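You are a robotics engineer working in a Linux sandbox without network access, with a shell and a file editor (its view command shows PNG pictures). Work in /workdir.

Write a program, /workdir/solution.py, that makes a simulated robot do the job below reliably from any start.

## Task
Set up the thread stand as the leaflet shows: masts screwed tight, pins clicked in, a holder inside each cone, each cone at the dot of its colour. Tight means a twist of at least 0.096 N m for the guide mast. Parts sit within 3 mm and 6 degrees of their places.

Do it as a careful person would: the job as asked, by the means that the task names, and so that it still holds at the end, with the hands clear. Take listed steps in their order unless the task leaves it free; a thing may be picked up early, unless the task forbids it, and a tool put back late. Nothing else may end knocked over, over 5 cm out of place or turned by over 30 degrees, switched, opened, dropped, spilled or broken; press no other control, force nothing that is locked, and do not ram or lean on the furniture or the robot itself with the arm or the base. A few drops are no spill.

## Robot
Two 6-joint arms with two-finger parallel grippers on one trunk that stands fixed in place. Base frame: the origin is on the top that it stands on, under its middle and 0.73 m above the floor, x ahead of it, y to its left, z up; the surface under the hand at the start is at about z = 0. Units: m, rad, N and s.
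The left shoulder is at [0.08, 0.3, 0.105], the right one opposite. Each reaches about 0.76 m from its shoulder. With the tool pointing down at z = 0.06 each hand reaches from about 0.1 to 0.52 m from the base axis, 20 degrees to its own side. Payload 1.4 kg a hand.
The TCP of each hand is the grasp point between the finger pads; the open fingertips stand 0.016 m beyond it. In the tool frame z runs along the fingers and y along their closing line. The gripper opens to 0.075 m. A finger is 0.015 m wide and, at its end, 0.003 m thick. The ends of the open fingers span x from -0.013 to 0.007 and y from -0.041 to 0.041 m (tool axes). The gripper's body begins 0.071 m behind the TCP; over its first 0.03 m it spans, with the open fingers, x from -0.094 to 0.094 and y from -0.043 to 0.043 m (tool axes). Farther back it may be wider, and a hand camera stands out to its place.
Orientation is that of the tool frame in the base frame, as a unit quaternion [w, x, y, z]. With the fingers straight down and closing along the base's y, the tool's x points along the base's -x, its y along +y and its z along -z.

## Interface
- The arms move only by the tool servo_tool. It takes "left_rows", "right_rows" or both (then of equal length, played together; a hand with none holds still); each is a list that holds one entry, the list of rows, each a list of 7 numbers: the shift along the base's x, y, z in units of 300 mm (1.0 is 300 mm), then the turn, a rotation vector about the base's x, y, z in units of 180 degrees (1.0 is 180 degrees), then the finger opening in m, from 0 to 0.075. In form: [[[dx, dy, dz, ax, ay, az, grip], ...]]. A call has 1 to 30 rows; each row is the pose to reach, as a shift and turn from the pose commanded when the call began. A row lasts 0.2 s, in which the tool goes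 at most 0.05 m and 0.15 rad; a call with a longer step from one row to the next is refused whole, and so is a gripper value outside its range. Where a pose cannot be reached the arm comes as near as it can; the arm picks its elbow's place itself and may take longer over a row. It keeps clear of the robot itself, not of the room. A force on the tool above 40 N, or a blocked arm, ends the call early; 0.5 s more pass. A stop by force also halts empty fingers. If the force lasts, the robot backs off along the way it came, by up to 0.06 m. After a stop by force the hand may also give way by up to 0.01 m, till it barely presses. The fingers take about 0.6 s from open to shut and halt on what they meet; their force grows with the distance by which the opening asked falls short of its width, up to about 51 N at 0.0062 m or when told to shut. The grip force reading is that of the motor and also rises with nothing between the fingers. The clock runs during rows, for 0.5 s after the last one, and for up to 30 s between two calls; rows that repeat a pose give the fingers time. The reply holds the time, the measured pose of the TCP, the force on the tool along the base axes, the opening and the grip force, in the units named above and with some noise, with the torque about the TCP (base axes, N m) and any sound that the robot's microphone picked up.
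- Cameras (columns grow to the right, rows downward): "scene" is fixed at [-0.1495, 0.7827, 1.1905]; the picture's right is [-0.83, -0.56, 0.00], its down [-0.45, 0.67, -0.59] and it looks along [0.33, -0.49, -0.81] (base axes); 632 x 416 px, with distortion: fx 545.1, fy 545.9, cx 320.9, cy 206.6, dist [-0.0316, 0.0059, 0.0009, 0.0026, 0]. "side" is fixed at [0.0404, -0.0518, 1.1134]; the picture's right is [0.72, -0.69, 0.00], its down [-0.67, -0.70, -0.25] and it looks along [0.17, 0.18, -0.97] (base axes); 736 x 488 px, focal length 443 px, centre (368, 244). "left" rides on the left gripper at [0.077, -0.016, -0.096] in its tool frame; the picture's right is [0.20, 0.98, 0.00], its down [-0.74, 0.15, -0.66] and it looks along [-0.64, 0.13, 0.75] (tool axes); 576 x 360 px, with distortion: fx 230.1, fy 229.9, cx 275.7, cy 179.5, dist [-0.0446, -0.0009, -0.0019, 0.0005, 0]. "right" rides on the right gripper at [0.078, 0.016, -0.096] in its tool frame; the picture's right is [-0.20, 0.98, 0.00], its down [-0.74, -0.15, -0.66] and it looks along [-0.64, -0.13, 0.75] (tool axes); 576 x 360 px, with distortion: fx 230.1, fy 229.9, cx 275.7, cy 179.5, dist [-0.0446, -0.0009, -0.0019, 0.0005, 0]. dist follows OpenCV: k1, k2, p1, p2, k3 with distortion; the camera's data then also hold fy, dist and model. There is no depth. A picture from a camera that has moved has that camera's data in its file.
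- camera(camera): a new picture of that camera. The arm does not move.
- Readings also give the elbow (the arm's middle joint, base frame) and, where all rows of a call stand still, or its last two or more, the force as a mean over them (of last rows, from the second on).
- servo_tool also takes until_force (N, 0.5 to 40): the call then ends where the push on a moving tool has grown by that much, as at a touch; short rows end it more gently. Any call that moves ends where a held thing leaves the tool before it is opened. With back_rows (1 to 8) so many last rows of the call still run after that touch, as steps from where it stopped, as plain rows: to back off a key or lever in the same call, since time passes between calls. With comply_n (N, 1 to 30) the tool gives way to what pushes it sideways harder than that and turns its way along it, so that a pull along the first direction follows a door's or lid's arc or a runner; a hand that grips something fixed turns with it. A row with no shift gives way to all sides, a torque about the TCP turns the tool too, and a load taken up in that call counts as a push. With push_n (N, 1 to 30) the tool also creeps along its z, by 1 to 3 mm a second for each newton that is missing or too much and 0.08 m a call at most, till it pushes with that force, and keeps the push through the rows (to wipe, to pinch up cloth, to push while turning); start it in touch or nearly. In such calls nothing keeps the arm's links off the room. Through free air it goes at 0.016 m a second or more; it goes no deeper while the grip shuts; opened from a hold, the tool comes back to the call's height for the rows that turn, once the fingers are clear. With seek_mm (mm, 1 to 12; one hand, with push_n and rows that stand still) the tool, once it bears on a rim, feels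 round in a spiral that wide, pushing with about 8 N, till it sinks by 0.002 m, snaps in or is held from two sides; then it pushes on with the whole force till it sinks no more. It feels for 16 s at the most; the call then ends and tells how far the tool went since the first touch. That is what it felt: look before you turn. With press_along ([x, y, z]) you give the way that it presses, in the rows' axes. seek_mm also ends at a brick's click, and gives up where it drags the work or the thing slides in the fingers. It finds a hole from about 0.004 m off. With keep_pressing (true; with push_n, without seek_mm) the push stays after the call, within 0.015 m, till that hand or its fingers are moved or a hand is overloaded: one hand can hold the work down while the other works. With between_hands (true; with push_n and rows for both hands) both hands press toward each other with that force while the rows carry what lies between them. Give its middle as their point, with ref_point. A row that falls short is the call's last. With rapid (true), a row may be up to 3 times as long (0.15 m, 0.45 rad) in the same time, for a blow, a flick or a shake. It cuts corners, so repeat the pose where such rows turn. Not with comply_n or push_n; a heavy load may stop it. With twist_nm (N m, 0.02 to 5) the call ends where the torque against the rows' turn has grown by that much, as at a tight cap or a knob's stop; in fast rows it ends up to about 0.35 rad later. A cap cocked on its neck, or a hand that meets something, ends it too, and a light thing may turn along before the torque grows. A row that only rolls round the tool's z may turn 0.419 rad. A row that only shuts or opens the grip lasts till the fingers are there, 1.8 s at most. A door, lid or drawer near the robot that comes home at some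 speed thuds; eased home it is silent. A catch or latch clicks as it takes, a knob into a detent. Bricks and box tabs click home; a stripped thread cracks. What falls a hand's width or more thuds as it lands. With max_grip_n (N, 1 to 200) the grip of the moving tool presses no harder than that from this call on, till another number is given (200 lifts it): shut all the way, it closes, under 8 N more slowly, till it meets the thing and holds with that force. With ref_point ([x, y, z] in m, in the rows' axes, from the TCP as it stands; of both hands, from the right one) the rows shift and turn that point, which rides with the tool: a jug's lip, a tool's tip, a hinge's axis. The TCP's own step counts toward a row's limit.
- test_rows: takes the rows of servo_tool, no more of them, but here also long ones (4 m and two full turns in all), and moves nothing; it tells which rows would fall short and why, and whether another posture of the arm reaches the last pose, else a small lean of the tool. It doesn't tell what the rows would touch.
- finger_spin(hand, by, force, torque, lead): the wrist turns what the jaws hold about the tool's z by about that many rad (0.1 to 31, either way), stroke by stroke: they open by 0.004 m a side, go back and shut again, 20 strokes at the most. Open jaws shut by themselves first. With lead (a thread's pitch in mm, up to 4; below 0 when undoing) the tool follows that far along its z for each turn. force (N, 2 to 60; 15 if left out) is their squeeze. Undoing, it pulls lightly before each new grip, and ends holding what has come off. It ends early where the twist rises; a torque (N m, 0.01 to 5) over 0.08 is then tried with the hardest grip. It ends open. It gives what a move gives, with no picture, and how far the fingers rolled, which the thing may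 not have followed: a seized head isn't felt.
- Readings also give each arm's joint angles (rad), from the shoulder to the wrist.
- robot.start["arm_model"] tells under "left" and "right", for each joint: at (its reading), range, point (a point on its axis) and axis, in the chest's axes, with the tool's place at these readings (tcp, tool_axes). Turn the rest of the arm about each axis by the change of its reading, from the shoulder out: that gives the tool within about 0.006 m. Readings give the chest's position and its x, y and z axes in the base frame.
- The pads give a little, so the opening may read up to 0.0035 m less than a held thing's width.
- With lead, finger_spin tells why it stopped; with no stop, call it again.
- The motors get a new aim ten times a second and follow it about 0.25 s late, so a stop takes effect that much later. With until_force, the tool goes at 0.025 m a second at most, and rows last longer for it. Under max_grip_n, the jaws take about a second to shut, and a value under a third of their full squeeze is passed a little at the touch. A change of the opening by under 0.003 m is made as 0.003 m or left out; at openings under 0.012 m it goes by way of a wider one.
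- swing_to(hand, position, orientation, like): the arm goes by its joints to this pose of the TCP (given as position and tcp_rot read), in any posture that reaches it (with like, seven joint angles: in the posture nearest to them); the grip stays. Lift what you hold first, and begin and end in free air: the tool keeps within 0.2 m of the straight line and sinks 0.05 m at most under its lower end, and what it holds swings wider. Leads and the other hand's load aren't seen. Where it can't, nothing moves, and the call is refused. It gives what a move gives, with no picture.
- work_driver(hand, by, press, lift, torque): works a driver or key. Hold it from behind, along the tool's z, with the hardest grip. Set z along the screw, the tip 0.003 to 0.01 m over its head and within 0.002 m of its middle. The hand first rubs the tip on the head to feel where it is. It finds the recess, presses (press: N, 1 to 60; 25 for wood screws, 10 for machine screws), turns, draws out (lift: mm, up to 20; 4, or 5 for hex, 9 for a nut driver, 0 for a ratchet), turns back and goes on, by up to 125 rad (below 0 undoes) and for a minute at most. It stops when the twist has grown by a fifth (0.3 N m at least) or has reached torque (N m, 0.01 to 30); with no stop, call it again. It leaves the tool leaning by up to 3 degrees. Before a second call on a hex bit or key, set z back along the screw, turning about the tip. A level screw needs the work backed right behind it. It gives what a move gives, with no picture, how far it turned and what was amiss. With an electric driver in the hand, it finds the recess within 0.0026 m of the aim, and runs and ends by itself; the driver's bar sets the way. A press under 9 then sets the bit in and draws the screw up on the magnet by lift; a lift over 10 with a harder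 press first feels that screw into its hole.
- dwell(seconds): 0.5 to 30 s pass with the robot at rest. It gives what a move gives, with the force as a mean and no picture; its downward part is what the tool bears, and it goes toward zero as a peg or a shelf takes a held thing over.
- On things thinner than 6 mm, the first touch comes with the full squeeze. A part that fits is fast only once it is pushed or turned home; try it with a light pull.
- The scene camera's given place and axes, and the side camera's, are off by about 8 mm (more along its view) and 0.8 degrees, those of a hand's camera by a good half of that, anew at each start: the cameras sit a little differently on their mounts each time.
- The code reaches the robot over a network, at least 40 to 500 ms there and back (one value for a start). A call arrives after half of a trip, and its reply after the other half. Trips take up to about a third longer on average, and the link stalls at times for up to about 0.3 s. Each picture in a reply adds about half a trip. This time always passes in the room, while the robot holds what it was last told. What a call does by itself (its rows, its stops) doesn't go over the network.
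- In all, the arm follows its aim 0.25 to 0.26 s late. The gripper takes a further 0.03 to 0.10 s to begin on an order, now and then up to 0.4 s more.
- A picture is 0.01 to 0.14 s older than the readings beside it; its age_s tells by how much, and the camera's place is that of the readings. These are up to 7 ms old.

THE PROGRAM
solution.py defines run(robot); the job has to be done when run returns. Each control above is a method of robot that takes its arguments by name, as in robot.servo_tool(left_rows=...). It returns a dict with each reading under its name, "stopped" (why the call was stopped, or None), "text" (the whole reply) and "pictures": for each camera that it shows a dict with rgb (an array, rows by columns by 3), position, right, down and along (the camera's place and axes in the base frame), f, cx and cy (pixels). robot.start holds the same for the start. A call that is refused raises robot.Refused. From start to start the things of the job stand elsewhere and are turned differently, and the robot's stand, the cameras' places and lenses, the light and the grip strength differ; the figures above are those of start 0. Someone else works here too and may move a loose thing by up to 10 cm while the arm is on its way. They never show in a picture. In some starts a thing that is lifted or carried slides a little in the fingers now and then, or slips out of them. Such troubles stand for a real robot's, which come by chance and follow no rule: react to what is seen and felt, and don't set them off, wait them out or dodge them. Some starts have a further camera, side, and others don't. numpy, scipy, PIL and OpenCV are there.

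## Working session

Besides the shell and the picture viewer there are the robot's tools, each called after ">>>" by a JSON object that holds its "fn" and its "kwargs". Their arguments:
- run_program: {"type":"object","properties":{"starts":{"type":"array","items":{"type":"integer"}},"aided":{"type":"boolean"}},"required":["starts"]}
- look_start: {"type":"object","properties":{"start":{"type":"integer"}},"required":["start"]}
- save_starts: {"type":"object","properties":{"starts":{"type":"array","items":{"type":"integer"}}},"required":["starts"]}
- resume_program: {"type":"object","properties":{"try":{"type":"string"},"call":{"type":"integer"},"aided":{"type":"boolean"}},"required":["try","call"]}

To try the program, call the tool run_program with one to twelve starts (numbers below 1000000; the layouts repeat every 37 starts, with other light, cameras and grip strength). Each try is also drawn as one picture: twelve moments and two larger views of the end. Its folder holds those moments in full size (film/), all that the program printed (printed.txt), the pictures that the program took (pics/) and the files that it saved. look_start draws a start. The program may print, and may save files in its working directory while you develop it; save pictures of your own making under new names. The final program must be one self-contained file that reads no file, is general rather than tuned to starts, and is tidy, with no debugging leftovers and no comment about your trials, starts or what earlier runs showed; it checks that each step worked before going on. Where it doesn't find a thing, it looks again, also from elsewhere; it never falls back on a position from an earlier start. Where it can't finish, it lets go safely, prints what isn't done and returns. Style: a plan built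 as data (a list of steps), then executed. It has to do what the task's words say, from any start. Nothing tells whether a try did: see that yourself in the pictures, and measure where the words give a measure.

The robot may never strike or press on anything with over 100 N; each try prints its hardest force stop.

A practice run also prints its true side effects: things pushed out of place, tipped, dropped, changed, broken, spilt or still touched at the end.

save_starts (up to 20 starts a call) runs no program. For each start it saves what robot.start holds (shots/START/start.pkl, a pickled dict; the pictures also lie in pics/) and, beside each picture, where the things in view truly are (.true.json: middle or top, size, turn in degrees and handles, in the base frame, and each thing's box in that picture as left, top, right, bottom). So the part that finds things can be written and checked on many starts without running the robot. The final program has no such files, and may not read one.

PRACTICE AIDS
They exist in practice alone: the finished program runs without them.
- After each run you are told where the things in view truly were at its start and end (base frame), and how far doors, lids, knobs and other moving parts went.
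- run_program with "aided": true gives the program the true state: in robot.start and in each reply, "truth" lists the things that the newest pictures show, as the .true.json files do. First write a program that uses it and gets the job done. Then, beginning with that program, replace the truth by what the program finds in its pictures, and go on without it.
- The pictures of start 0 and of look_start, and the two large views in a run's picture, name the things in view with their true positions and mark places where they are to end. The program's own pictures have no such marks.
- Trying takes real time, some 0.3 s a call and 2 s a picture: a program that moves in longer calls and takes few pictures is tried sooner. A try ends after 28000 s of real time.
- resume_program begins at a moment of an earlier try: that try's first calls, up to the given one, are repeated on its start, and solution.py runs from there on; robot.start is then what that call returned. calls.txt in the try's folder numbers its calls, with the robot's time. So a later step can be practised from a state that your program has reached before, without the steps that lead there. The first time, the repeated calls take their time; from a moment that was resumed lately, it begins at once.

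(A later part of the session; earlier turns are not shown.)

>>> {"fn": "run_program", "kwargs": {"starts": [222,230,243,226,228,229,232,233,236,244,245,253]}}

```text
start 222: the program ran to its end; ended at 1646 s after 818 calls; force stops 0; side effects: none; picture: runs/040_start222/film.png
truly, at the start (base frame, m): thread stand base middle [0.24, 0.04, 0.025], turned -90.0 degrees; cone holder middle [0.165, -0.173, 0.023], turned -15.0 degrees; thread cone middle [0.399, 0.301, 0.052], turned 44.0 degrees; cone holder middle [0.183, -0.247, 0.023], turned 14.0 degrees; thread cone middle [0.246, 0.478, 0.052], turned 127.0 degrees; cone holder middle [0.121, -0.381, 0.018], turned 44.0 degrees; thread cone middle [0.2, 0.312, 0.052], turned -166.0 degrees; cone holder middle [0.25, -0.235, 0.023], turned 149.0 degrees; thread cone middle [0.53, 0.403, 0.02], turned -81.0 degrees; cone holder middle [0.277, -0.291, 0.023], turned -81.0 degrees; thread cone middle [0.313, 0.329, 0.052], turned 144.0 degrees; thread guide bar middle [0.36, 0.04, 0.021], turned -90.0 degrees; spool pin middle [0.39, -0.185, 0.043], turned -90.0 degrees; spool pin middle [0.39, -0.23, 0.043], turned -90.0 degrees; spool pin middle [0.39, -0.275, 0.043], turned -90.0 degrees; spool pin middle [0.39, -0.32, 0.043], turned -90.0 degrees
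truly, at the end (base frame, m): thread stand base middle [0.241, 0.041, 0.025], turned -90.0 degrees; cone holder middle [0.229, 0.177, 0.041], turned -76.0 degrees; thread cone middle [0.228, 0.177, 0.07], turned 44.0 degrees; cone holder middle [0.229, 0.041, 0.041], turned 109.0 degrees; thread cone middle [0.229, 0.111, 0.07], turned 6.0 degrees; cone holder middle [0.229, -0.095, 0.041], turned 106.0 degrees; thread cone middle [0.229, 0.043, 0.07], turned 75.0 degrees; cone holder middle [0.229, 0.109, 0.041], turned 153.0 degrees; thread cone middle [0.228, -0.027, 0.07], turned -160.0 degrees; cone holder middle [0.229, -0.027, 0.041], turned 116.0 degrees; thread cone middle [0.227, -0.095, 0.07], turned 145.0 degrees; thread guide bar middle [0.283, 0.041, 0.166], turned -90.0 degrees; spool pin middle [0.229, 0.177, 0.049], turned -76.0 degrees; spool pin middle [0.229, 0.109, 0.049], turned -45.0 degrees; spool pin middle [0.229, 0.041, 0.049], turned -75.0 degrees; spool pin middle [0.229, -0.027, 0.049], turned -135.0 degrees
t1646 undone [] calls 818 real 2756

start 230: the program ran to its end; ended at 1844 s after 807 calls; force stops 0; side effects: none; picture: runs/040_start230/film.png
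truly, at the start (base frame, m): thread stand base middle [0.258, 0.257, 0.025], turned 92.0 degrees; cone holder middle [0.091, -0.111, 0.014], turned 73.0 degrees; thread cone middle [0.456, 0.412, 0.052], turned 2.0 degrees; cone holder middle [0.24, -0.125, 0.023], turned -90.0 degrees; thread cone middle [0.236, 0.575, 0.052], turned -15.0 degrees; cone holder middle [0.198, -0.223, 0.023], turned -155.0 degrees; thread cone middle [0.272, 0.494, 0.052], turned 76.0 degrees; cone holder middle [0.313, -0.066, 0.023], turned -58.0 degrees; thread cone middle [0.408, 0.696, 0.02], turned 7.0 degrees; cone holder middle [0.314, -0.195, 0.023], turned 31.0 degrees; thread cone middle [0.354, 0.547, 0.052], turned -50.0 degrees; thread guide bar middle [0.41, 0.19, 0.021], turned -90.0 degrees; spool pin middle [0.44, -0.035, 0.043], turned -90.0 degrees; spool pin middle [0.44, -0.08, 0.043], turned -90.0 degrees; spool pin middle [0.44, -0.125, 0.043], turned -90.0 degrees; spool pin middle [0.44, -0.17, 0.043], turned -90.0 degrees
truly, at the end (base frame, m): thread stand base middle [0.257, 0.257, 0.025], turned 93.0 degrees; cone holder middle [0.269, 0.257, 0.041], turned 44.0 degrees; thread cone middle [0.274, 0.122, 0.07], turned -71.0 degrees; cone holder middle [0.266, 0.325, 0.041], turned 93.0 degrees; thread cone middle [0.27, 0.189, 0.07], turned -162.0 degrees; cone holder middle [0.275, 0.121, 0.041], turned 41.0 degrees; thread cone middle [0.268, 0.255, 0.07], turned 7.0 degrees; cone holder middle [0.262, 0.393, 0.041], turned 121.0 degrees; thread cone middle [0.266, 0.324, 0.07], turned -69.0 degrees; cone holder middle [0.272, 0.189, 0.041], turned 94.0 degrees; thread cone middle [0.261, 0.393, 0.07], turned -94.0 degrees; thread guide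 bar middle [0.215, 0.255, 0.166], turned -88.0 degrees; spool pin middle [0.263, 0.393, 0.049], turned -43.0 degrees; spool pin middle [0.266, 0.325, 0.049], turned 17.0 degrees; spool pin middle [0.269, 0.257, 0.049], turned -19.0 degrees; spool pin middle [0.272, 0.189, 0.049], turned -59.0 degrees
t1844 undone [] calls 807 real 2967

start 243: the program ran to its end; ended at 1599 s after 773 calls; force stops 0; side effects: none; picture: runs/040_start243/film.png
truly, at the start (base frame, m): thread stand base middle [0.254, -0.012, 0.025], turned 85.0 degrees; cone holder middle [0.194, -0.246, 0.023], turned 79.0 degrees; thread cone middle [0.503, 0.25, 0.052], turned 27.0 degrees; cone holder middle [0.245, -0.32, 0.023], turned -35.0 degrees; thread cone middle [0.24, 0.383, 0.052], turned -131.0 degrees; cone holder middle [0.209, -0.438, 0.023], turned 0.0 degrees; thread cone middle [0.296, 0.213, 0.052], turned 162.0 degrees; cone holder middle [0.317, -0.305, 0.023], turned -92.0 degrees; thread cone middle [0.501, 0.393, 0.052], turned 73.0 degrees; cone holder middle [0.304, -0.367, 0.023], turned 69.0 degrees; thread cone middle [0.327, 0.295, 0.052], turned -16.0 degrees; thread guide bar middle [0.405, -0.027, 0.021], turned -92.0 degrees; spool pin middle [0.428, -0.253, 0.043], turned -92.0 degrees; spool pin middle [0.427, -0.298, 0.043], turned -92.0 degrees; spool pin middle [0.426, -0.343, 0.043], turned -92.0 degrees; spool pin middle [0.425, -0.388, 0.043], turned -92.0 degrees
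truly, at the end (base frame, m): thread stand base middle [0.254, -0.012, 0.025], turned 85.0 degrees; cone holder middle [0.277, 0.123, 0.041], turned 87.0 degrees; thread cone middle [0.254, -0.15, 0.07], turned -38.0 degrees; cone holder middle [0.265, -0.013, 0.041], turned 138.0 degrees; thread cone middle [0.258, -0.082, 0.07], turned 102.0 degrees; cone holder middle [0.254, -0.149, 0.041], turned 23.0 degrees; thread cone middle [0.264, -0.013, 0.07], turned 109.0 degrees; cone holder middle [0.272, 0.055, 0.041], turned -27.0 degrees; thread cone middle [0.27, 0.055, 0.07], turned -55.0 degrees; cone holder middle [0.259, -0.081, 0.041], turned 168.0 degrees; thread cone middle [0.277, 0.122, 0.07], turned -22.0 degrees; thread guide bar middle [0.212, -0.008, 0.166], turned -95.0 degrees; spool pin middle [0.278, 0.123, 0.049], turned 82.0 degrees; spool pin middle [0.272, 0.055, 0.049], turned -140.0 degrees; spool pin middle [0.266, -0.013, 0.049], turned 125.0 degrees; spool pin middle [0.26, -0.081, 0.049], turned 124.0 degrees
t1599 undone [] calls 773 real 2710

start 226: the program ran to its end; ended at 1539 s after 748 calls; force stops 0; side effects: none; picture: runs/040_start226/film.png
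truly, at the start (base frame, m): thread stand base middle [0.29, -0.11, 0.025], turned -90.0 degrees; cone holder middle [0.14, -0.406, 0.014], turned 147.0 degrees; thread cone middle [0.4, 0.115, 0.052], turned -173.0 degrees; cone holder middle [0.215, -0.451, 0.023], turned -122.0 degrees; thread cone middle [0.253, 0.271, 0.052], turned -123.0 degrees; cone holder middle [0.074, -0.507, 0.014], turned -114.0 degrees; thread cone middle [0.277, 0.12, 0.052], turned 178.0 degrees; cone holder middle [0.337, -0.398, 0.023], turned 77.0 degrees; thread cone middle [0.511, 0.242, 0.052], turned 20.0 degrees; cone holder middle [0.355, -0.484, 0.023], turned 64.0 degrees; thread cone middle [0.382, 0.193, 0.052], turned 151.0 degrees; thread guide bar middle [0.41, -0.11, 0.021], turned -90.0 degrees; spool pin middle [0.44, -0.335, 0.043], turned -90.0 degrees; spool pin middle [0.44, -0.38, 0.043], turned -90.0 degrees; spool pin middle [0.44, -0.425, 0.043], turned -90.0 degrees; spool pin middle [0.44, -0.47, 0.043], turned -90.0 degrees
truly, at the end (base frame, m): thread stand base middle [0.291, -0.11, 0.025], turned -90.0 degrees; cone holder middle [0.279, -0.042, 0.041], turned -64.0 degrees; thread cone middle [0.277, 0.026, 0.07], turned -126.0 degrees; cone holder middle [0.278, -0.111, 0.041], turned 54.0 degrees; thread cone middle [0.279, -0.042, 0.07], turned 146.0 degrees; thread cone middle [0.278, -0.112, 0.07], turned 147.0 degrees; cone holder middle [0.278, 0.026, 0.041], turned -1.0 degrees; thread cone middle [0.279, -0.177, 0.07], turned -42.0 degrees; cone holder middle [0.279, -0.178, 0.041], turned 2.0 degrees; thread cone middle [0.277, -0.244, 0.07], turned -180.0 degrees; thread guide bar middle [0.333, -0.109, 0.166], turned -90.0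 degrees; spool pin middle [0.278, 0.026, 0.049], turned -31.0 degrees; spool pin middle [0.279, -0.042, 0.049], turned 114.0 degrees; spool pin middle [0.279, -0.11, 0.049], turned -46.0 degrees; spool pin middle [0.279, -0.178, 0.049], turned 29.0 degrees; spool pin middle [0.279, -0.246, 0.049], turned -62.0 degrees
t1539 undone [] calls 748 real 2509

start 228: the program ran to its end; ended at 1796 s after 848 calls; force stops 0; side effects: none; picture: runs/040_start228/film.png
truly, at the start (base frame, m): thread stand base middle [0.29, 0.04, 0.025], turned -90.0 degrees; cone holder middle [0.126, -0.219, 0.014], turned 161.0 degrees; thread cone middle [0.473, 0.303, 0.052], turned 115.0 degrees; cone holder middle [0.197, -0.283, 0.023], turned 33.0 degrees; thread cone middle [0.121, 0.461, 0.02], turned 85.0 degrees; cone holder middle [0.24, -0.345, 0.023], turned -90.0 degrees; thread cone middle [0.265, 0.285, 0.052], turned -90.0 degrees; cone holder middle [0.301, -0.21, 0.023], turned -55.0 degrees; thread cone middle [0.437, 0.382, 0.052], turned -143.0 degrees; cone holder middle [0.354, -0.315, 0.023], turned 169.0 degrees; thread cone middle [0.302, 0.357, 0.052], turned 139.0 degrees; thread guide bar middle [0.41, 0.04, 0.021], turned -90.0 degrees; spool pin middle [0.44, -0.185, 0.043], turned -90.0 degrees; spool pin middle [0.44, -0.23, 0.043], turned -90.0 degrees; spool pin middle [0.44, -0.275, 0.043], turned -90.0 degrees; spool pin middle [0.44, -0.32, 0.043], turned -90.0 degrees
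truly, at the end (base frame, m): thread stand base middle [0.291, 0.04, 0.025], turned -90.0 degrees; cone holder middle [0.28, 0.108, 0.041], turned -25.0 degrees; thread cone middle [0.278, 0.175, 0.07], turned 110.0 degrees; cone holder middle [0.279, 0.041, 0.041], turned 150.0 degrees; thread cone middle [0.28, 0.108, 0.07], turned -127.0 degrees; cone holder middle [0.28, -0.095, 0.041], turned 71.0 degrees; thread cone middle [0.281, 0.041, 0.07], turned 161.0 degrees; cone holder middle [0.279, 0.176, 0.041], turned 15.0 degrees; thread cone middle [0.28, -0.026, 0.07], turned -177.0 degrees; cone holder middle [0.28, -0.027, 0.041], turned 77.0 degrees; thread cone middle [0.28, -0.094, 0.07], turned 120.0 degrees; thread guide bar middle [0.333, 0.041, 0.166], turned -90.0 degrees; spool pin middle [0.279, 0.176, 0.049], turned -80.0 degrees; spool pin middle [0.279, 0.108, 0.049], turned -95.0 degrees; spool pin middle [0.279, 0.04, 0.049], turned -138.0 degrees; spool pin middle [0.28, -0.096, 0.049], turned -49.0 degrees
t1318 put a cone at its dot (1 of 5): the cone is no longer where it was
t1593 put a cone at its dot (4 of 5): the cone stands off its middle
t1796 undone [] calls 848 real 3093

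start 229: the program ran to its end; ended at 1720 s after 785 calls; force stops 0; side effects: none; picture: runs/040_start229/film.png
truly, at the start (base frame, m): thread stand base middle [0.29, 0.09, 0.025], turned -90.0 degrees; cone holder middle [0.081, -0.162, 0.014], turned 21.0 degrees; thread cone middle [0.429, 0.365, 0.052], turned -60.0 degrees; cone holder middle [0.256, -0.252, 0.023], turned -121.0 degrees; thread cone middle [0.265, 0.468, 0.052], turned -134.0 degrees; cone holder middle [0.254, -0.337, 0.023], turned -104.0 degrees; thread cone middle [0.291, 0.34, 0.052], turned -96.0 degrees; cone holder middle [0.33, -0.19, 0.023], turned -90.0 degrees; thread cone middle [0.583, 0.477, 0.02], turned 94.0 degrees; cone holder middle [0.317, -0.277, 0.023], turned -137.0 degrees; thread cone middle [0.35, 0.405, 0.052], turned -90.0 degrees; thread guide bar middle [0.41, 0.09, 0.021], turned -90.0 degrees; spool pin middle [0.44, -0.135, 0.043], turned -90.0 degrees; spool pin middle [0.44, -0.18, 0.043], turned -90.0 degrees; spool pin middle [0.44, -0.225, 0.043], turned -90.0 degrees; spool pin middle [0.44, -0.27, 0.043], turned -90.0 degrees
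truly, at the end (base frame, m): thread stand base middle [0.291, 0.09, 0.025], turned -90.0 degrees; cone holder middle [0.279, 0.159, 0.041], turned 92.0 degrees; thread cone middle [0.278, 0.226, 0.07], turned -61.0 degrees; cone holder middle [0.278, 0.091, 0.041], turned -63.0 degrees; thread cone middle [0.28, 0.16, 0.07], turned 119.0 degrees; cone holder middle [0.279, -0.046, 0.041], turned 137.0 degrees; thread cone middle [0.278, 0.092, 0.07], turned 173.0 degrees; cone holder middle [0.279, 0.226, 0.041], turned -16.0 degrees; thread cone middle [0.279, 0.023, 0.07], turned 136.0 degrees; cone holder middle [0.279, 0.022, 0.041], turned -62.0 degrees; thread cone middle [0.278, -0.045, 0.07], turned -135.0 degrees; thread guide bar middle [0.333, 0.089, 0.166], turned -90.0 degrees; spool pin middle [0.279, 0.226, 0.049], turned -1.0 degrees; spool pin middle [0.279, 0.158, 0.049], turned -90.0 degrees; spool pin middle [0.279, 0.09, 0.049], turned -76.0 degrees; spool pin middle [0.279, 0.022, 0.049], turned -136.0 degrees
t1720 undone [] calls 785 real 2833

start 232: the program ran to its end; ended at 1537 s after 754 calls; force stops 0; side effects: none; picture: runs/040_start232/film.png
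truly, at the start (base frame, m): thread stand base middle [0.29, -0.11, 0.025], turned -90.0 degrees; cone holder middle [0.219, -0.392, 0.023], turned 121.0 degrees; thread cone middle [0.462, 0.162, 0.052], turned 180.0 degrees; cone holder middle [0.11, -0.458, 0.014], turned 106.0 degrees; thread cone middle [0.259, 0.223, 0.052], turned -113.0 degrees; cone holder middle [0.237, -0.522, 0.023], turned -113.0 degrees; thread cone middle [0.24, 0.143, 0.052], turned -30.0 degrees; cone holder middle [0.344, -0.378, 0.023], turned 8.0 degrees; thread cone middle [0.39, 0.3, 0.052], turned 35.0 degrees; cone holder middle [0.336, -0.491, 0.023], turned -54.0 degrees; thread cone middle [0.353, 0.185, 0.052], turned 56.0 degrees; thread guide bar middle [0.41, -0.11, 0.021], turned -90.0 degrees; spool pin middle [0.44, -0.335, 0.043], turned -90.0 degrees; spool pin middle [0.44, -0.38, 0.043], turned -90.0 degrees; spool pin middle [0.44, -0.425, 0.043], turned -90.0 degrees; spool pin middle [0.44, -0.47, 0.043], turned -90.0 degrees
truly, at the end (base frame, m): thread stand base middle [0.29, -0.11, 0.025], turned -90.0 degrees; cone holder middle [0.278, -0.041, 0.041], turned -58.0 degrees; thread cone middle [0.276, 0.027, 0.07], turned -167.0 degrees; cone holder middle [0.279, -0.178, 0.041], turned -169.0 degrees; thread cone middle [0.279, -0.041, 0.07], turned 174.0 degrees; cone holder middle [0.279, -0.246, 0.041], turned 128.0 degrees; thread cone middle [0.279, -0.112, 0.07], turned -44.0 degrees; cone holder middle [0.278, 0.027, 0.041], turned -82.0 degrees; thread cone middle [0.279, -0.178, 0.07], turned -24.0 degrees; cone holder middle [0.279, -0.111, 0.041], turned 37.0 degrees; thread cone middle [0.278, -0.245, 0.07], turned -18.0 degrees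; thread guide bar middle [0.333, -0.11, 0.166], turned -90.0 degrees; spool pin middle [0.278, 0.026, 0.049], turned -14.0 degrees; spool pin middle [0.278, -0.042, 0.049], turned 138.0 degrees; spool pin middle [0.279, -0.11, 0.049], turned 123.0 degrees; spool pin middle [0.278, -0.178, 0.049], turned -163.0 degrees
t1536 undone [] calls 754 real 2566

start 233: the program ran to its end; ended at 1597 s after 732 calls; force stops 0; side effects: none; picture: runs/040_start233/film.png
truly, at the start (base frame, m): thread stand base middle [0.288, -0.111, 0.025], turned -91.0 degrees; cone holder middle [0.204, -0.37, 0.023], turned -41.0 degrees; thread cone middle [0.409, 0.127, 0.052], turned -121.0 degrees; cone holder middle [0.234, -0.426, 0.023], turned -91.0 degrees; thread cone middle [0.221, 0.251, 0.052], turned 28.0 degrees; cone holder middle [0.036, -0.463, 0.014], turned 114.0 degrees; thread cone middle [0.238, 0.133, 0.052], turned 88.0 degrees; cone holder middle [0.303, -0.371, 0.023], turned 138.0 degrees; thread cone middle [0.455, 0.313, 0.052], turned 93.0 degrees; cone holder middle [0.3, -0.484, 0.023], turned 63.0 degrees; thread cone middle [0.307, 0.18, 0.052], turned 111.0 degrees; thread guide bar middle [0.408, -0.113, 0.021], turned -91.0 degrees; spool pin middle [0.435, -0.338, 0.043], turned -91.0 degrees; spool pin middle [0.435, -0.383, 0.043], turned -91.0 degrees; spool pin middle [0.434, -0.428, 0.043], turned -91.0 degrees; spool pin middle [0.433, -0.473, 0.043], turned -91.0 degrees
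truly, at the end (base frame, m): thread stand base middle [0.289, -0.111, 0.025], turned -91.0 degrees; cone holder middle [0.278, -0.042, 0.041], turned 152.0 degrees; thread cone middle [0.278, 0.024, 0.07], turned -78.0 degrees; cone holder middle [0.276, -0.111, 0.041], turned 87.0 degrees; thread cone middle [0.278, -0.042, 0.07], turned -64.0 degrees; cone holder middle [0.275, -0.246, 0.041], turned -128.0 degrees; thread cone middle [0.275, -0.112, 0.07], turned 85.0 degrees; cone holder middle [0.277, 0.025, 0.041], turned -90.0 degrees; thread cone middle [0.276, -0.177, 0.07], turned 30.0 degrees; cone holder middle [0.276, -0.179, 0.041], turned 89.0 degrees; thread cone middle [0.273, -0.246, 0.07], turned 49.0 degrees; thread guide bar middle [0.331, -0.111, 0.166], turned -91.0 degrees; spool pin middle [0.278, 0.025, 0.049], turned -18.0 degrees; spool pin middle [0.277, -0.043, 0.049], turned 117.0 degrees; spool pin middle [0.277, -0.111, 0.049], turned 117.0 degrees; spool pin middle [0.276, -0.179, 0.049], turned 27.0 degrees
t1597 undone [] calls 732 real 2658

start 236: the program ran to its end; ended at 1942 s after 792 calls; force stops 0; side effects: none; picture: runs/040_start236/film.png
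truly, at the start (base frame, m): thread stand base middle [0.29, -0.21, 0.025], turned -90.0 degrees; cone holder middle [0.157, -0.488, 0.014], turned 23.0 degrees; thread cone middle [0.5, 0.069, 0.052], turned -113.0 degrees; cone holder middle [0.24, -0.525, 0.023], turned -90.0 degrees; thread cone middle [0.222, 0.198, 0.052], turned -8.0 degrees; cone holder middle [0.063, -0.611, 0.014], turned 10.0 degrees; thread cone middle [0.272, 0.041, 0.052], turned -81.0 degrees; cone holder middle [0.33, -0.49, 0.023], turned -90.0 degrees; thread cone middle [0.465, 0.202, 0.052], turned -96.0 degrees; cone holder middle [0.333, -0.541, 0.023], turned 33.0 degrees; thread cone middle [0.335, 0.156, 0.052], turned 96.0 degrees; thread guide bar middle [0.41, -0.21, 0.021], turned -90.0 degrees; spool pin middle [0.44, -0.435, 0.043], turned -90.0 degrees; spool pin middle [0.44, -0.48, 0.043], turned -90.0 degrees; spool pin middle [0.44, -0.525, 0.043], turned -90.0 degrees; spool pin middle [0.44, -0.57, 0.043], turned -90.0 degrees
truly, at the end (base frame, m): thread stand base middle [0.291, -0.21, 0.025], turned -90.0 degrees; cone holder middle [0.279, -0.278, 0.041], turned 117.0 degrees; thread cone middle [0.276, -0.074, 0.07], turned -83.0 degrees; cone holder middle [0.279, -0.141, 0.041], turned -165.0 degrees; thread cone middle [0.279, -0.142, 0.07], turned -7.0 degrees; cone holder middle [0.28, -0.346, 0.041], turned -124.0 degrees; thread cone middle [0.279, -0.211, 0.07], turned -81.0 degrees; cone holder middle [0.278, -0.074, 0.041], turned 0.0 degrees; thread cone middle [0.279, -0.276, 0.07], turned -143.0 degrees; cone holder middle [0.279, -0.21, 0.041], turned -177.0 degrees; thread cone middle [0.279, -0.346, 0.07], turned 35.0 degrees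; thread guide bar middle [0.333, -0.209, 0.166], turned -90.0 degrees; spool pin middle [0.278, -0.074, 0.049], turned -39.0 degrees; spool pin middle [0.279, -0.142, 0.049], turned -15.0 degrees; spool pin middle [0.279, -0.21, 0.049], turned 31.0 degrees; spool pin middle [0.279, -0.278, 0.049], turned 15.0 degrees
t1165 put a holder on its pin (2 of 5): something is no longer where it was
t1942 undone [] calls 792 real 3170

start 244: the program ran to its end; ended at 1584 s after 803 calls; force stops 0; side effects: none; picture: runs/040_start244/film.png
truly, at the start (base frame, m): thread stand base middle [0.29, -0.11, 0.025], turned -90.0 degrees; cone holder middle [0.218, -0.363, 0.023], turned -167.0 degrees; thread cone middle [0.497, 0.172, 0.052], turned 59.0 degrees; cone holder middle [0.154, -0.39, 0.014], turned -5.0 degrees; thread cone middle [0.29, 0.286, 0.052], turned 63.0 degrees; cone holder middle [0.05, -0.445, 0.014], turned -150.0 degrees; thread cone middle [0.239, 0.124, 0.052], turned -69.0 degrees; cone holder middle [0.303, -0.381, 0.023], turned 103.0 degrees; thread cone middle [0.457, 0.393, 0.02], turned -170.0 degrees; cone holder middle [0.317, -0.466, 0.023], turned 142.0 degrees; thread cone middle [0.362, 0.192, 0.052], turned 131.0 degrees; thread guide bar middle [0.41, -0.11, 0.021], turned -90.0 degrees; spool pin middle [0.44, -0.335, 0.043], turned -90.0 degrees; spool pin middle [0.44, -0.38, 0.043], turned -90.0 degrees; spool pin middle [0.44, -0.425, 0.043], turned -90.0 degrees; spool pin middle [0.44, -0.47, 0.043], turned -90.0 degrees
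truly, at the end (base frame, m): thread stand base middle [0.291, -0.11, 0.025], turned -90.0 degrees; cone holder middle [0.277, 0.026, 0.041], turned 26.0 degrees; thread cone middle [0.277, 0.026, 0.07], turned 84.0 degrees; cone holder middle [0.278, -0.11, 0.041], turned 129.0 degrees; thread cone middle [0.278, -0.04, 0.07], turned -12.0 degrees; cone holder middle [0.278, -0.246, 0.041], turned -13.0 degrees; thread cone middle [0.278, -0.112, 0.07], turned -85.0 degrees; cone holder middle [0.278, -0.041, 0.041], turned -152.0 degrees; thread cone middle [0.278, -0.176, 0.07], turned -121.0 degrees; cone holder middle [0.278, -0.177, 0.041], turned -20.0 degrees; thread cone middle [0.277, -0.246, 0.07], turned 71.0 degrees; thread guide bar middle [0.332, -0.11, 0.166], turned -90.0 degrees; spool pin middle [0.278, 0.026, 0.049], turned -15.0 degrees; spool pin middle [0.279, -0.042, 0.049], turned 135.0 degrees; spool pin middle [0.279, -0.11, 0.049], turned 120.0 degrees; spool pin middle [0.279, -0.178, 0.049], turned 15.0 degrees
t1021 put a holder on its pin (4 of 5): something is no longer where it was
t1584 undone [] calls 803 real 2647

start 245: the program ran to its end; ended at 1881 s after 768 calls; force stops 0; side effects: none; picture: runs/040_start245/film.png
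truly, at the start (base frame, m): thread stand base middle [0.242, 0.081, 0.025], turned -91.0 degrees; cone holder middle [0.024, -0.148, 0.014], turned 156.0 degrees; thread cone middle [0.408, 0.347, 0.052], turned -48.0 degrees; cone holder middle [0.191, -0.214, 0.023], turned -8.0 degrees; thread cone middle [0.146, 0.453, 0.052], turned 157.0 degrees; cone holder middle [0.148, -0.323, 0.023], turned 117.0 degrees; thread cone middle [0.224, 0.345, 0.052], turned -174.0 degrees; cone holder middle [0.277, -0.199, 0.023], turned -91.0 degrees; thread cone middle [0.366, 0.589, 0.02], turned -5.0 degrees; cone holder middle [0.262, -0.287, 0.023], turned -48.0 degrees; thread cone middle [0.307, 0.395, 0.052], turned -91.0 degrees; thread guide bar middle [0.362, 0.079, 0.021], turned -91.0 degrees; spool pin middle [0.388, -0.146, 0.043], turned -91.0 degrees; spool pin middle [0.388, -0.191, 0.043], turned -91.0 degrees; spool pin middle [0.387, -0.236, 0.043], turned -91.0 degrees; spool pin middle [0.386, -0.281, 0.043], turned -91.0 degrees
truly, at the end (base frame, m): thread stand base middle [0.243, 0.082, 0.025], turned -91.0 degrees; cone holder middle [0.231, 0.15, 0.041], turned 154.0 degrees; thread cone middle [0.232, 0.216, 0.07], turned -55.0 degrees; cone holder middle [0.23, 0.082, 0.041], turned 61.0 degrees; thread cone middle [0.23, 0.151, 0.07], turned -24.0 degrees; cone holder middle [0.229, -0.053, 0.041], turned -47.0 degrees; thread cone middle [0.229, 0.082, 0.07], turned 50.0 degrees; cone holder middle [0.232, 0.218, 0.041], turned -20.0 degrees; thread cone middle [0.228, 0.014, 0.07], turned -87.0 degrees; cone holder middle [0.23, 0.013, 0.041], turned 109.0 degrees; thread cone middle [0.229, -0.052, 0.07], turned -34.0 degrees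; thread guide bar middle [0.285, 0.081, 0.166], turned -91.0 degrees; guide mast middle [0.287, 0.231, 0.102], turned -33.0 degrees; guide mast middle [0.283, -0.069, 0.102], turned -123.0 degrees; folded toddler sweatshirt middle [0.224, 0.8, 0.038], turned -89.0 degrees; folded toddler sweatshirt middle [0.23, 0.808, 0.013], turned -91.0 degrees
t1880 undone [] calls 768 real 3154

start 253: the program ran to its end; ended at 1617 s after 796 calls; force stops 0; side effects: none; picture: runs/040_start253/film.png
truly, at the start (base frame, m): thread stand base middle [0.241, 0.029, 0.025], turned -89.0 degrees; cone holder middle [0.209, -0.239, 0.023], turned 47.0 degrees; thread cone middle [0.524, 0.331, 0.02], turned -70.0 degrees; cone holder middle [0.161, -0.264, 0.023], turned 25.0 degrees; thread cone middle [0.187, 0.43, 0.052], turned -155.0 degrees; cone holder middle [0.171, -0.385, 0.023], turned -103.0 degrees; thread cone middle [0.226, 0.288, 0.052], turned -37.0 degrees; cone holder middle [0.264, -0.214, 0.023], turned 139.0 degrees; thread cone middle [0.356, 0.451, 0.052], turned 27.0 degrees; cone holder middle [0.268, -0.321, 0.023], turned 100.0 degrees; thread cone middle [0.267, 0.398, 0.052], turned 131.0 degrees; thread guide bar middle [0.36, 0.032, 0.021], turned -89.0 degrees; spool pin middle [0.395, -0.193, 0.043], turned -89.0 degrees; spool pin middle [0.396, -0.238, 0.043], turned -89.0 degrees; spool pin middle [0.397, -0.283, 0.043], turned -89.0 degrees; spool pin middle [0.398, -0.328, 0.043], turned -89.0 degrees
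truly, at the end (base frame, m): thread stand base middle [0.241, 0.029, 0.025], turned -89.0 degrees; cone holder middle [0.227, 0.098, 0.041], turned 164.0 degrees; thread cone middle [0.225, 0.164, 0.07], turned -123.0 degrees; cone holder middle [0.229, 0.03, 0.041], turned -148.0 degrees; thread cone middle [0.226, 0.099, 0.07], turned 37.0 degrees; cone holder middle [0.232, -0.107, 0.041], turned 104.0 degrees; thread cone middle [0.228, 0.03, 0.07], turned -159.0 degrees; cone holder middle [0.226, 0.164, 0.041], turned -162.0 degrees; thread cone middle [0.23, -0.038, 0.07], turned -50.0 degrees; cone holder middle [0.23, -0.038, 0.041], turned -82.0 degrees; thread cone middle [0.231, -0.108, 0.07], turned 115.0 degrees; thread guide bar middle [0.283, 0.031, 0.166], turned -89.0 degrees; spool pin middle [0.226, 0.165, 0.049], turned -76.0 degrees; spool pin middle [0.228, 0.097, 0.049], turned -45.0 degrees; spool pin middle [0.229, 0.029, 0.049], turned -75.0 degrees; spool pin middle [0.23, -0.039, 0.049], turned -135.0 degrees
t1027 put a holder on its pin (3 of 5): something is no longer where it was
t1617 undone [] calls 796 real 2813
```

```bash
cd /workdir; ls; wc -l src/*; cat build.sh; df -h . | tail -1
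```

```text
build.sh
pics
runs
shots
solution.py
src
start0
tmp
   119 src/a_head.py
    87 src/b_kin.py
   138 src/c_view.py
   530 src/d_model.py
   443 src/e_parts.py
   274 src/f_plan.py
   221 src/g_arm.py
   273 src/h_grasp.py
   147 src/i_look.py
   162 src/j_stock.py
   324 src/k_skills.py
   182 src/l_job.py
  2900 total
#!/bin/bash
# usage: build.sh [extra dev file]
cd /workdir; cat src/[a-z]_*.py > tmp/lib.py; cat tmp/lib.py "$@" | sed -e :a -e '/^\n*$/{$d;N;ba' -e '}' > solution.py
/dev/vda        252G   43G   39G  53% /
```

```bash
cd /workdir; ls runs | tail -20; cat tmp/sum.py | head -50
```

```text
039_start185
039_start190
039_start193
039_start194
039_start200
039_start204
039_start211
039_start215
040_start222
040_start226
040_start228
040_start229
040_start230
040_start232
040_start233
040_start236
040_start243
040_start244
040_start245
040_start253
# per step: time, calls, pecks
import sys,re,glob
for d in sorted(glob.glob(f'/workdir/runs/{sys.argv[1]}*/log.txt')):
    out=[]; n=0; cur=None
    for l in open(d):
        if l.startswith('== '):
            if cur is not None: out.append(f'{cur}:{n}'+'!'*min(tr,9))
            cur=l.split()[1]; n=0; tr=0
        n+=' peck foot' in l or ' dab foot' in l
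        if l.startswith('!!!') and 'goes on' not in l: tr+=1
    print(d.split('/')[-2],*out)
```

```bash
cd /workdir
python3 tmp/sum.py 040 | cut -c1-400; grep -h 'astray' runs/040_*/log.txt | head -80; ls runs/040_start236
```

```text
040_start222 0:0 1:5 2:3 3:7 4:4 5:8 6:3 7:3 8:3 9:3 10:3 11:4 12:3 13:3 14:3 15:4 16:3 17:4 18:4 19:0 20:0
040_start226 0:0 1:3 2:3 3:4 4:3 5:3 6:4 7:4 8:3 9:3 10:4 11:3 12:4 13:4 14:4 15:4 16:3 17:4 18:3 19:0 20:0
040_start228 0:0 1:5 2:14 3:4 4:8 5:4 6:7 7:6 8:4 9:3 10:3 11:3 12:3 13:3! 14:3 15:3 16:6! 17:4 18:4 19:0 20:0
040_start229 0:0 1:4 2:6 3:3 4:5 5:6 6:3 7:5 8:3 9:3 10:7 11:3 12:3 13:4 14:4 15:3 16:4 17:4 18:4 19:0 20:0
040_start230 0:0 1:5 2:8 3:3 4:3 5:3 6:4 7:4 8:3 9:3 10:3 11:3 12:3 13:3 14:4 15:4 16:4 17:4 18:3 19:0 20:0
040_start232 0:0 1:5 2:5 3:3 4:4 5:5 6:3 7:3 8:3 9:3 10:3 11:3 12:4 13:4 14:4 15:4 16:3 17:4 18:3 19:0 20:0
040_start233 0:0 1:3 2:3 3:4 4:4 5:4 6:3 7:4 8:3 9:3 10:3 11:4 12:3 13:3 14:3 15:3 16:3 17:3 18:3 19:0 20:0
040_start236 0:0 1:3 2:7 3:13 4:4 5:3 6:3 7:5 8:3 9:3! 10:3 11:3 12:3 13:3 14:4 15:3 16:3 17:4 18:5 19:0 20:0
040_start243 0:0 1:3 2:10 3:4 4:4 5:7 6:4 7:6 8:3 9:3 10:4 11:3 12:3 13:4 14:3 15:3 16:4 17:4 18:4 19:0 20:0
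040_start244 0:0 1:3 2:3 3:3 4:4 5:3 6:4 7:4 8:3 9:3 10:3 11:3! 12:3 13:3 14:3 15:3 16:3 17:7 18:4 19:0 20:0
040_start245 0:0 1:3 2:3 3:4 4:4 5:4 6:3 7:9 8:3 9:3 10:3 11:4 12:3 13:3 14:3 15:4 16:3 17:3 18:8 19:0 20:0
040_start253 0:0 1:3 2:5 3:5 4:5 5:5 6:3 7:8 8:3 9:3 10:3! 11:3 12:3 13:3 14:3 15:3 16:3 17:4 18:5 19:0 20:0
    astray -> 0.7 (0.0s)
    astray -> 1.6 (0.0s)
    astray -> 1.9 (0.0s)
    astray -> 1.1 (0.0s)
    astray -> 0.9 (0.0s)
    astray -> 2.1 (0.0s)
    astray -> 1.5 (0.0s)
    astray -> 1.3 (0.0s)
    astray -> 1.1 (0.0s)
    astray -> 0.2 (0.0s)
    astray -> 2.1 (0.0s)
    astray -> 1.8 (0.0s)
    astray -> 1.6 (0.0s)
    astray -> 2.7 (0.0s)
    astray -> 1.6 (0.0s)
    astray -> 1.2 (0.0s)
    astray -> 0.7 (0.0s)
    astray -> 1.3 (0.0s)
    astray -> 0.4 (0.0s)
    astray -> 1.8 (0.0s)
    astray -> 0.6 (0.0s)
    astray -> 0.1 (0.0s)
    astray -> 1.0 (0.0s)
    astray -> 0.7 (0.0s)
    astray -> 1.2 (0.0s)
    astray -> 0.5 (0.0s)
    astray -> 0.9 (0.0s)
    astray -> 1.4 (0.0s)
    astray -> 0.9 (0.0s)
    astray -> 1.6 (0.0s)
    astray -> 2.0 (0.0s)
    astray -> 1.2 (0.0s)
    astray -> 0.7 (0.0s)
    astray -> 1.1 (0.0s)
    astray -> 0.9 (0.0s)
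    astray -> 1.5 (0.0s)
    astray -> 0.1 (0.0s)
    astray -> 1.2 (0.0s)
    astray -> 0.7 (0.0s)
    astray -> 1.4 (0.0s)
    astray -> 0.9 (0.0s)
    astray -> 2.1 (0.0s)
    astray -> 1.9 (0.0s)
    astray -> 2.4 (0.0s)
    astray -> 2.1 (0.0s)
    astray -> 1.0 (0.0s)
    astray -> 1.1 (0.0s)
    astray -> 1.2 (0.0s)
    astray -> 0.7 (0.0s)
    astray -> 0.6 (0.0s)
    astray -> 0.5 (0.0s)
    astray -> 2.1 (0.0s)
    astray -> 2.3 (0.0s)
    astray -> 1.8 (0.0s)
    astray -> 1.3 (0.0s)
    astray -> 1.3 (0.0s)
    astray -> 1.1 (0.0s)
    astray -> 0.4 (0.0s)
    astray -> 1.3 (0.0s)
    astray -> 1.6 (0.0s)
    astray -> 1.5 (0.0s)
calls.txt
ck01_86.pkl
ck02_168.pkl
ck03_251.pkl
ck04_296.pkl
ck05_323.pkl
ck06_350.pkl
ck07_377.pkl
ck08_403.pkl
ck09_434.pkl
ck10_490.pkl
ck11_520.pkl
ck12_551.pkl
ck13_582.pkl
ck14_614.pkl
ck15_653.pkl
ck16_689.pkl
ck17_721.pkl
ck18_756.pkl
ck19_785.pkl
ck20_791.pkl
film
film.png
log.txt
pics
printed.txt
solution.py
v000.pkl
v001.pkl
v002.pkl
v003.pkl
v004.pkl
v005.pkl
v006.pkl
v007.pkl
v008.pkl
v009.pkl
v010.pkl
v011.pkl
v012.pkl
v013.pkl
v014.pkl
v015.pkl
v016.pkl
v017.pkl
v018.pkl
v019.pkl
v020.pkl
v021.pkl
v022.pkl
v023.pkl
v024.pkl
v025.pkl
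v026.pkl
v027.pkl
v028.pkl
v029.pkl
v030.pkl
v031.pkl
v032.pkl
v033.pkl
v034.pkl
v035.pkl
v036.pkl
v037.pkl
v038.pkl
v039.pkl
v040.pkl
v041.pkl
v042.pkl
v043.pkl
v044.pkl
v045.pkl
v046.pkl
v047.pkl
v048.pkl
v049.pkl
v050.pkl
v051.pkl
v052.pkl
v053.pkl
v054.pkl
v055.pkl
v056.pkl
v057.pkl
v058.pkl
v059.pkl
v060.pkl
v061.pkl
v062.pkl
v063.pkl
v064.pkl
v065.pkl
v066.pkl
v067.pkl
v068.pkl
v069.pkl
v070.pkl
v071.pkl
v072.pkl
v073.pkl
v074.pkl
v075.pkl
v076.pkl
v077.pkl
v078.pkl
v079.pkl
v080.pkl
v081.pkl
v082.pkl
v083.pkl
v084.pkl
v085.pkl
v086.pkl
v087.pkl
v088.pkl
v089.pkl
v090.pkl
v091.pkl
v092.pkl
v093.pkl
v094.pkl
v095.pkl
v096.pkl
v097.pkl
v098.pkl
v099.pkl
v100.pkl
v101.pkl
v102.pkl
v103.pkl
v104.pkl
v105.pkl
v106.pkl
v107.pkl
v108.pkl
v109.pkl
v110.pkl
v111.pkl
v112.pkl
v113.pkl
v114.pkl
v115.pkl
v116.pkl
v117.pkl
v118.pkl
v119.pkl
v120.pkl
v121.pkl
v122.pkl
v123.pkl
v124.pkl
v125.pkl
v126.pkl
v127.pkl
v128.pkl
v129.pkl
v130.pkl
v131.pkl
v132.pkl
v133.pkl
v134.pkl
v135.pkl
v136.pkl
v137.pkl
v138.pkl
v139.pkl
v140.pkl
v141.pkl
v142.pkl
v143.pkl
v144.pkl
v145.pkl
v146.pkl
v147.pkl
v148.pkl
```

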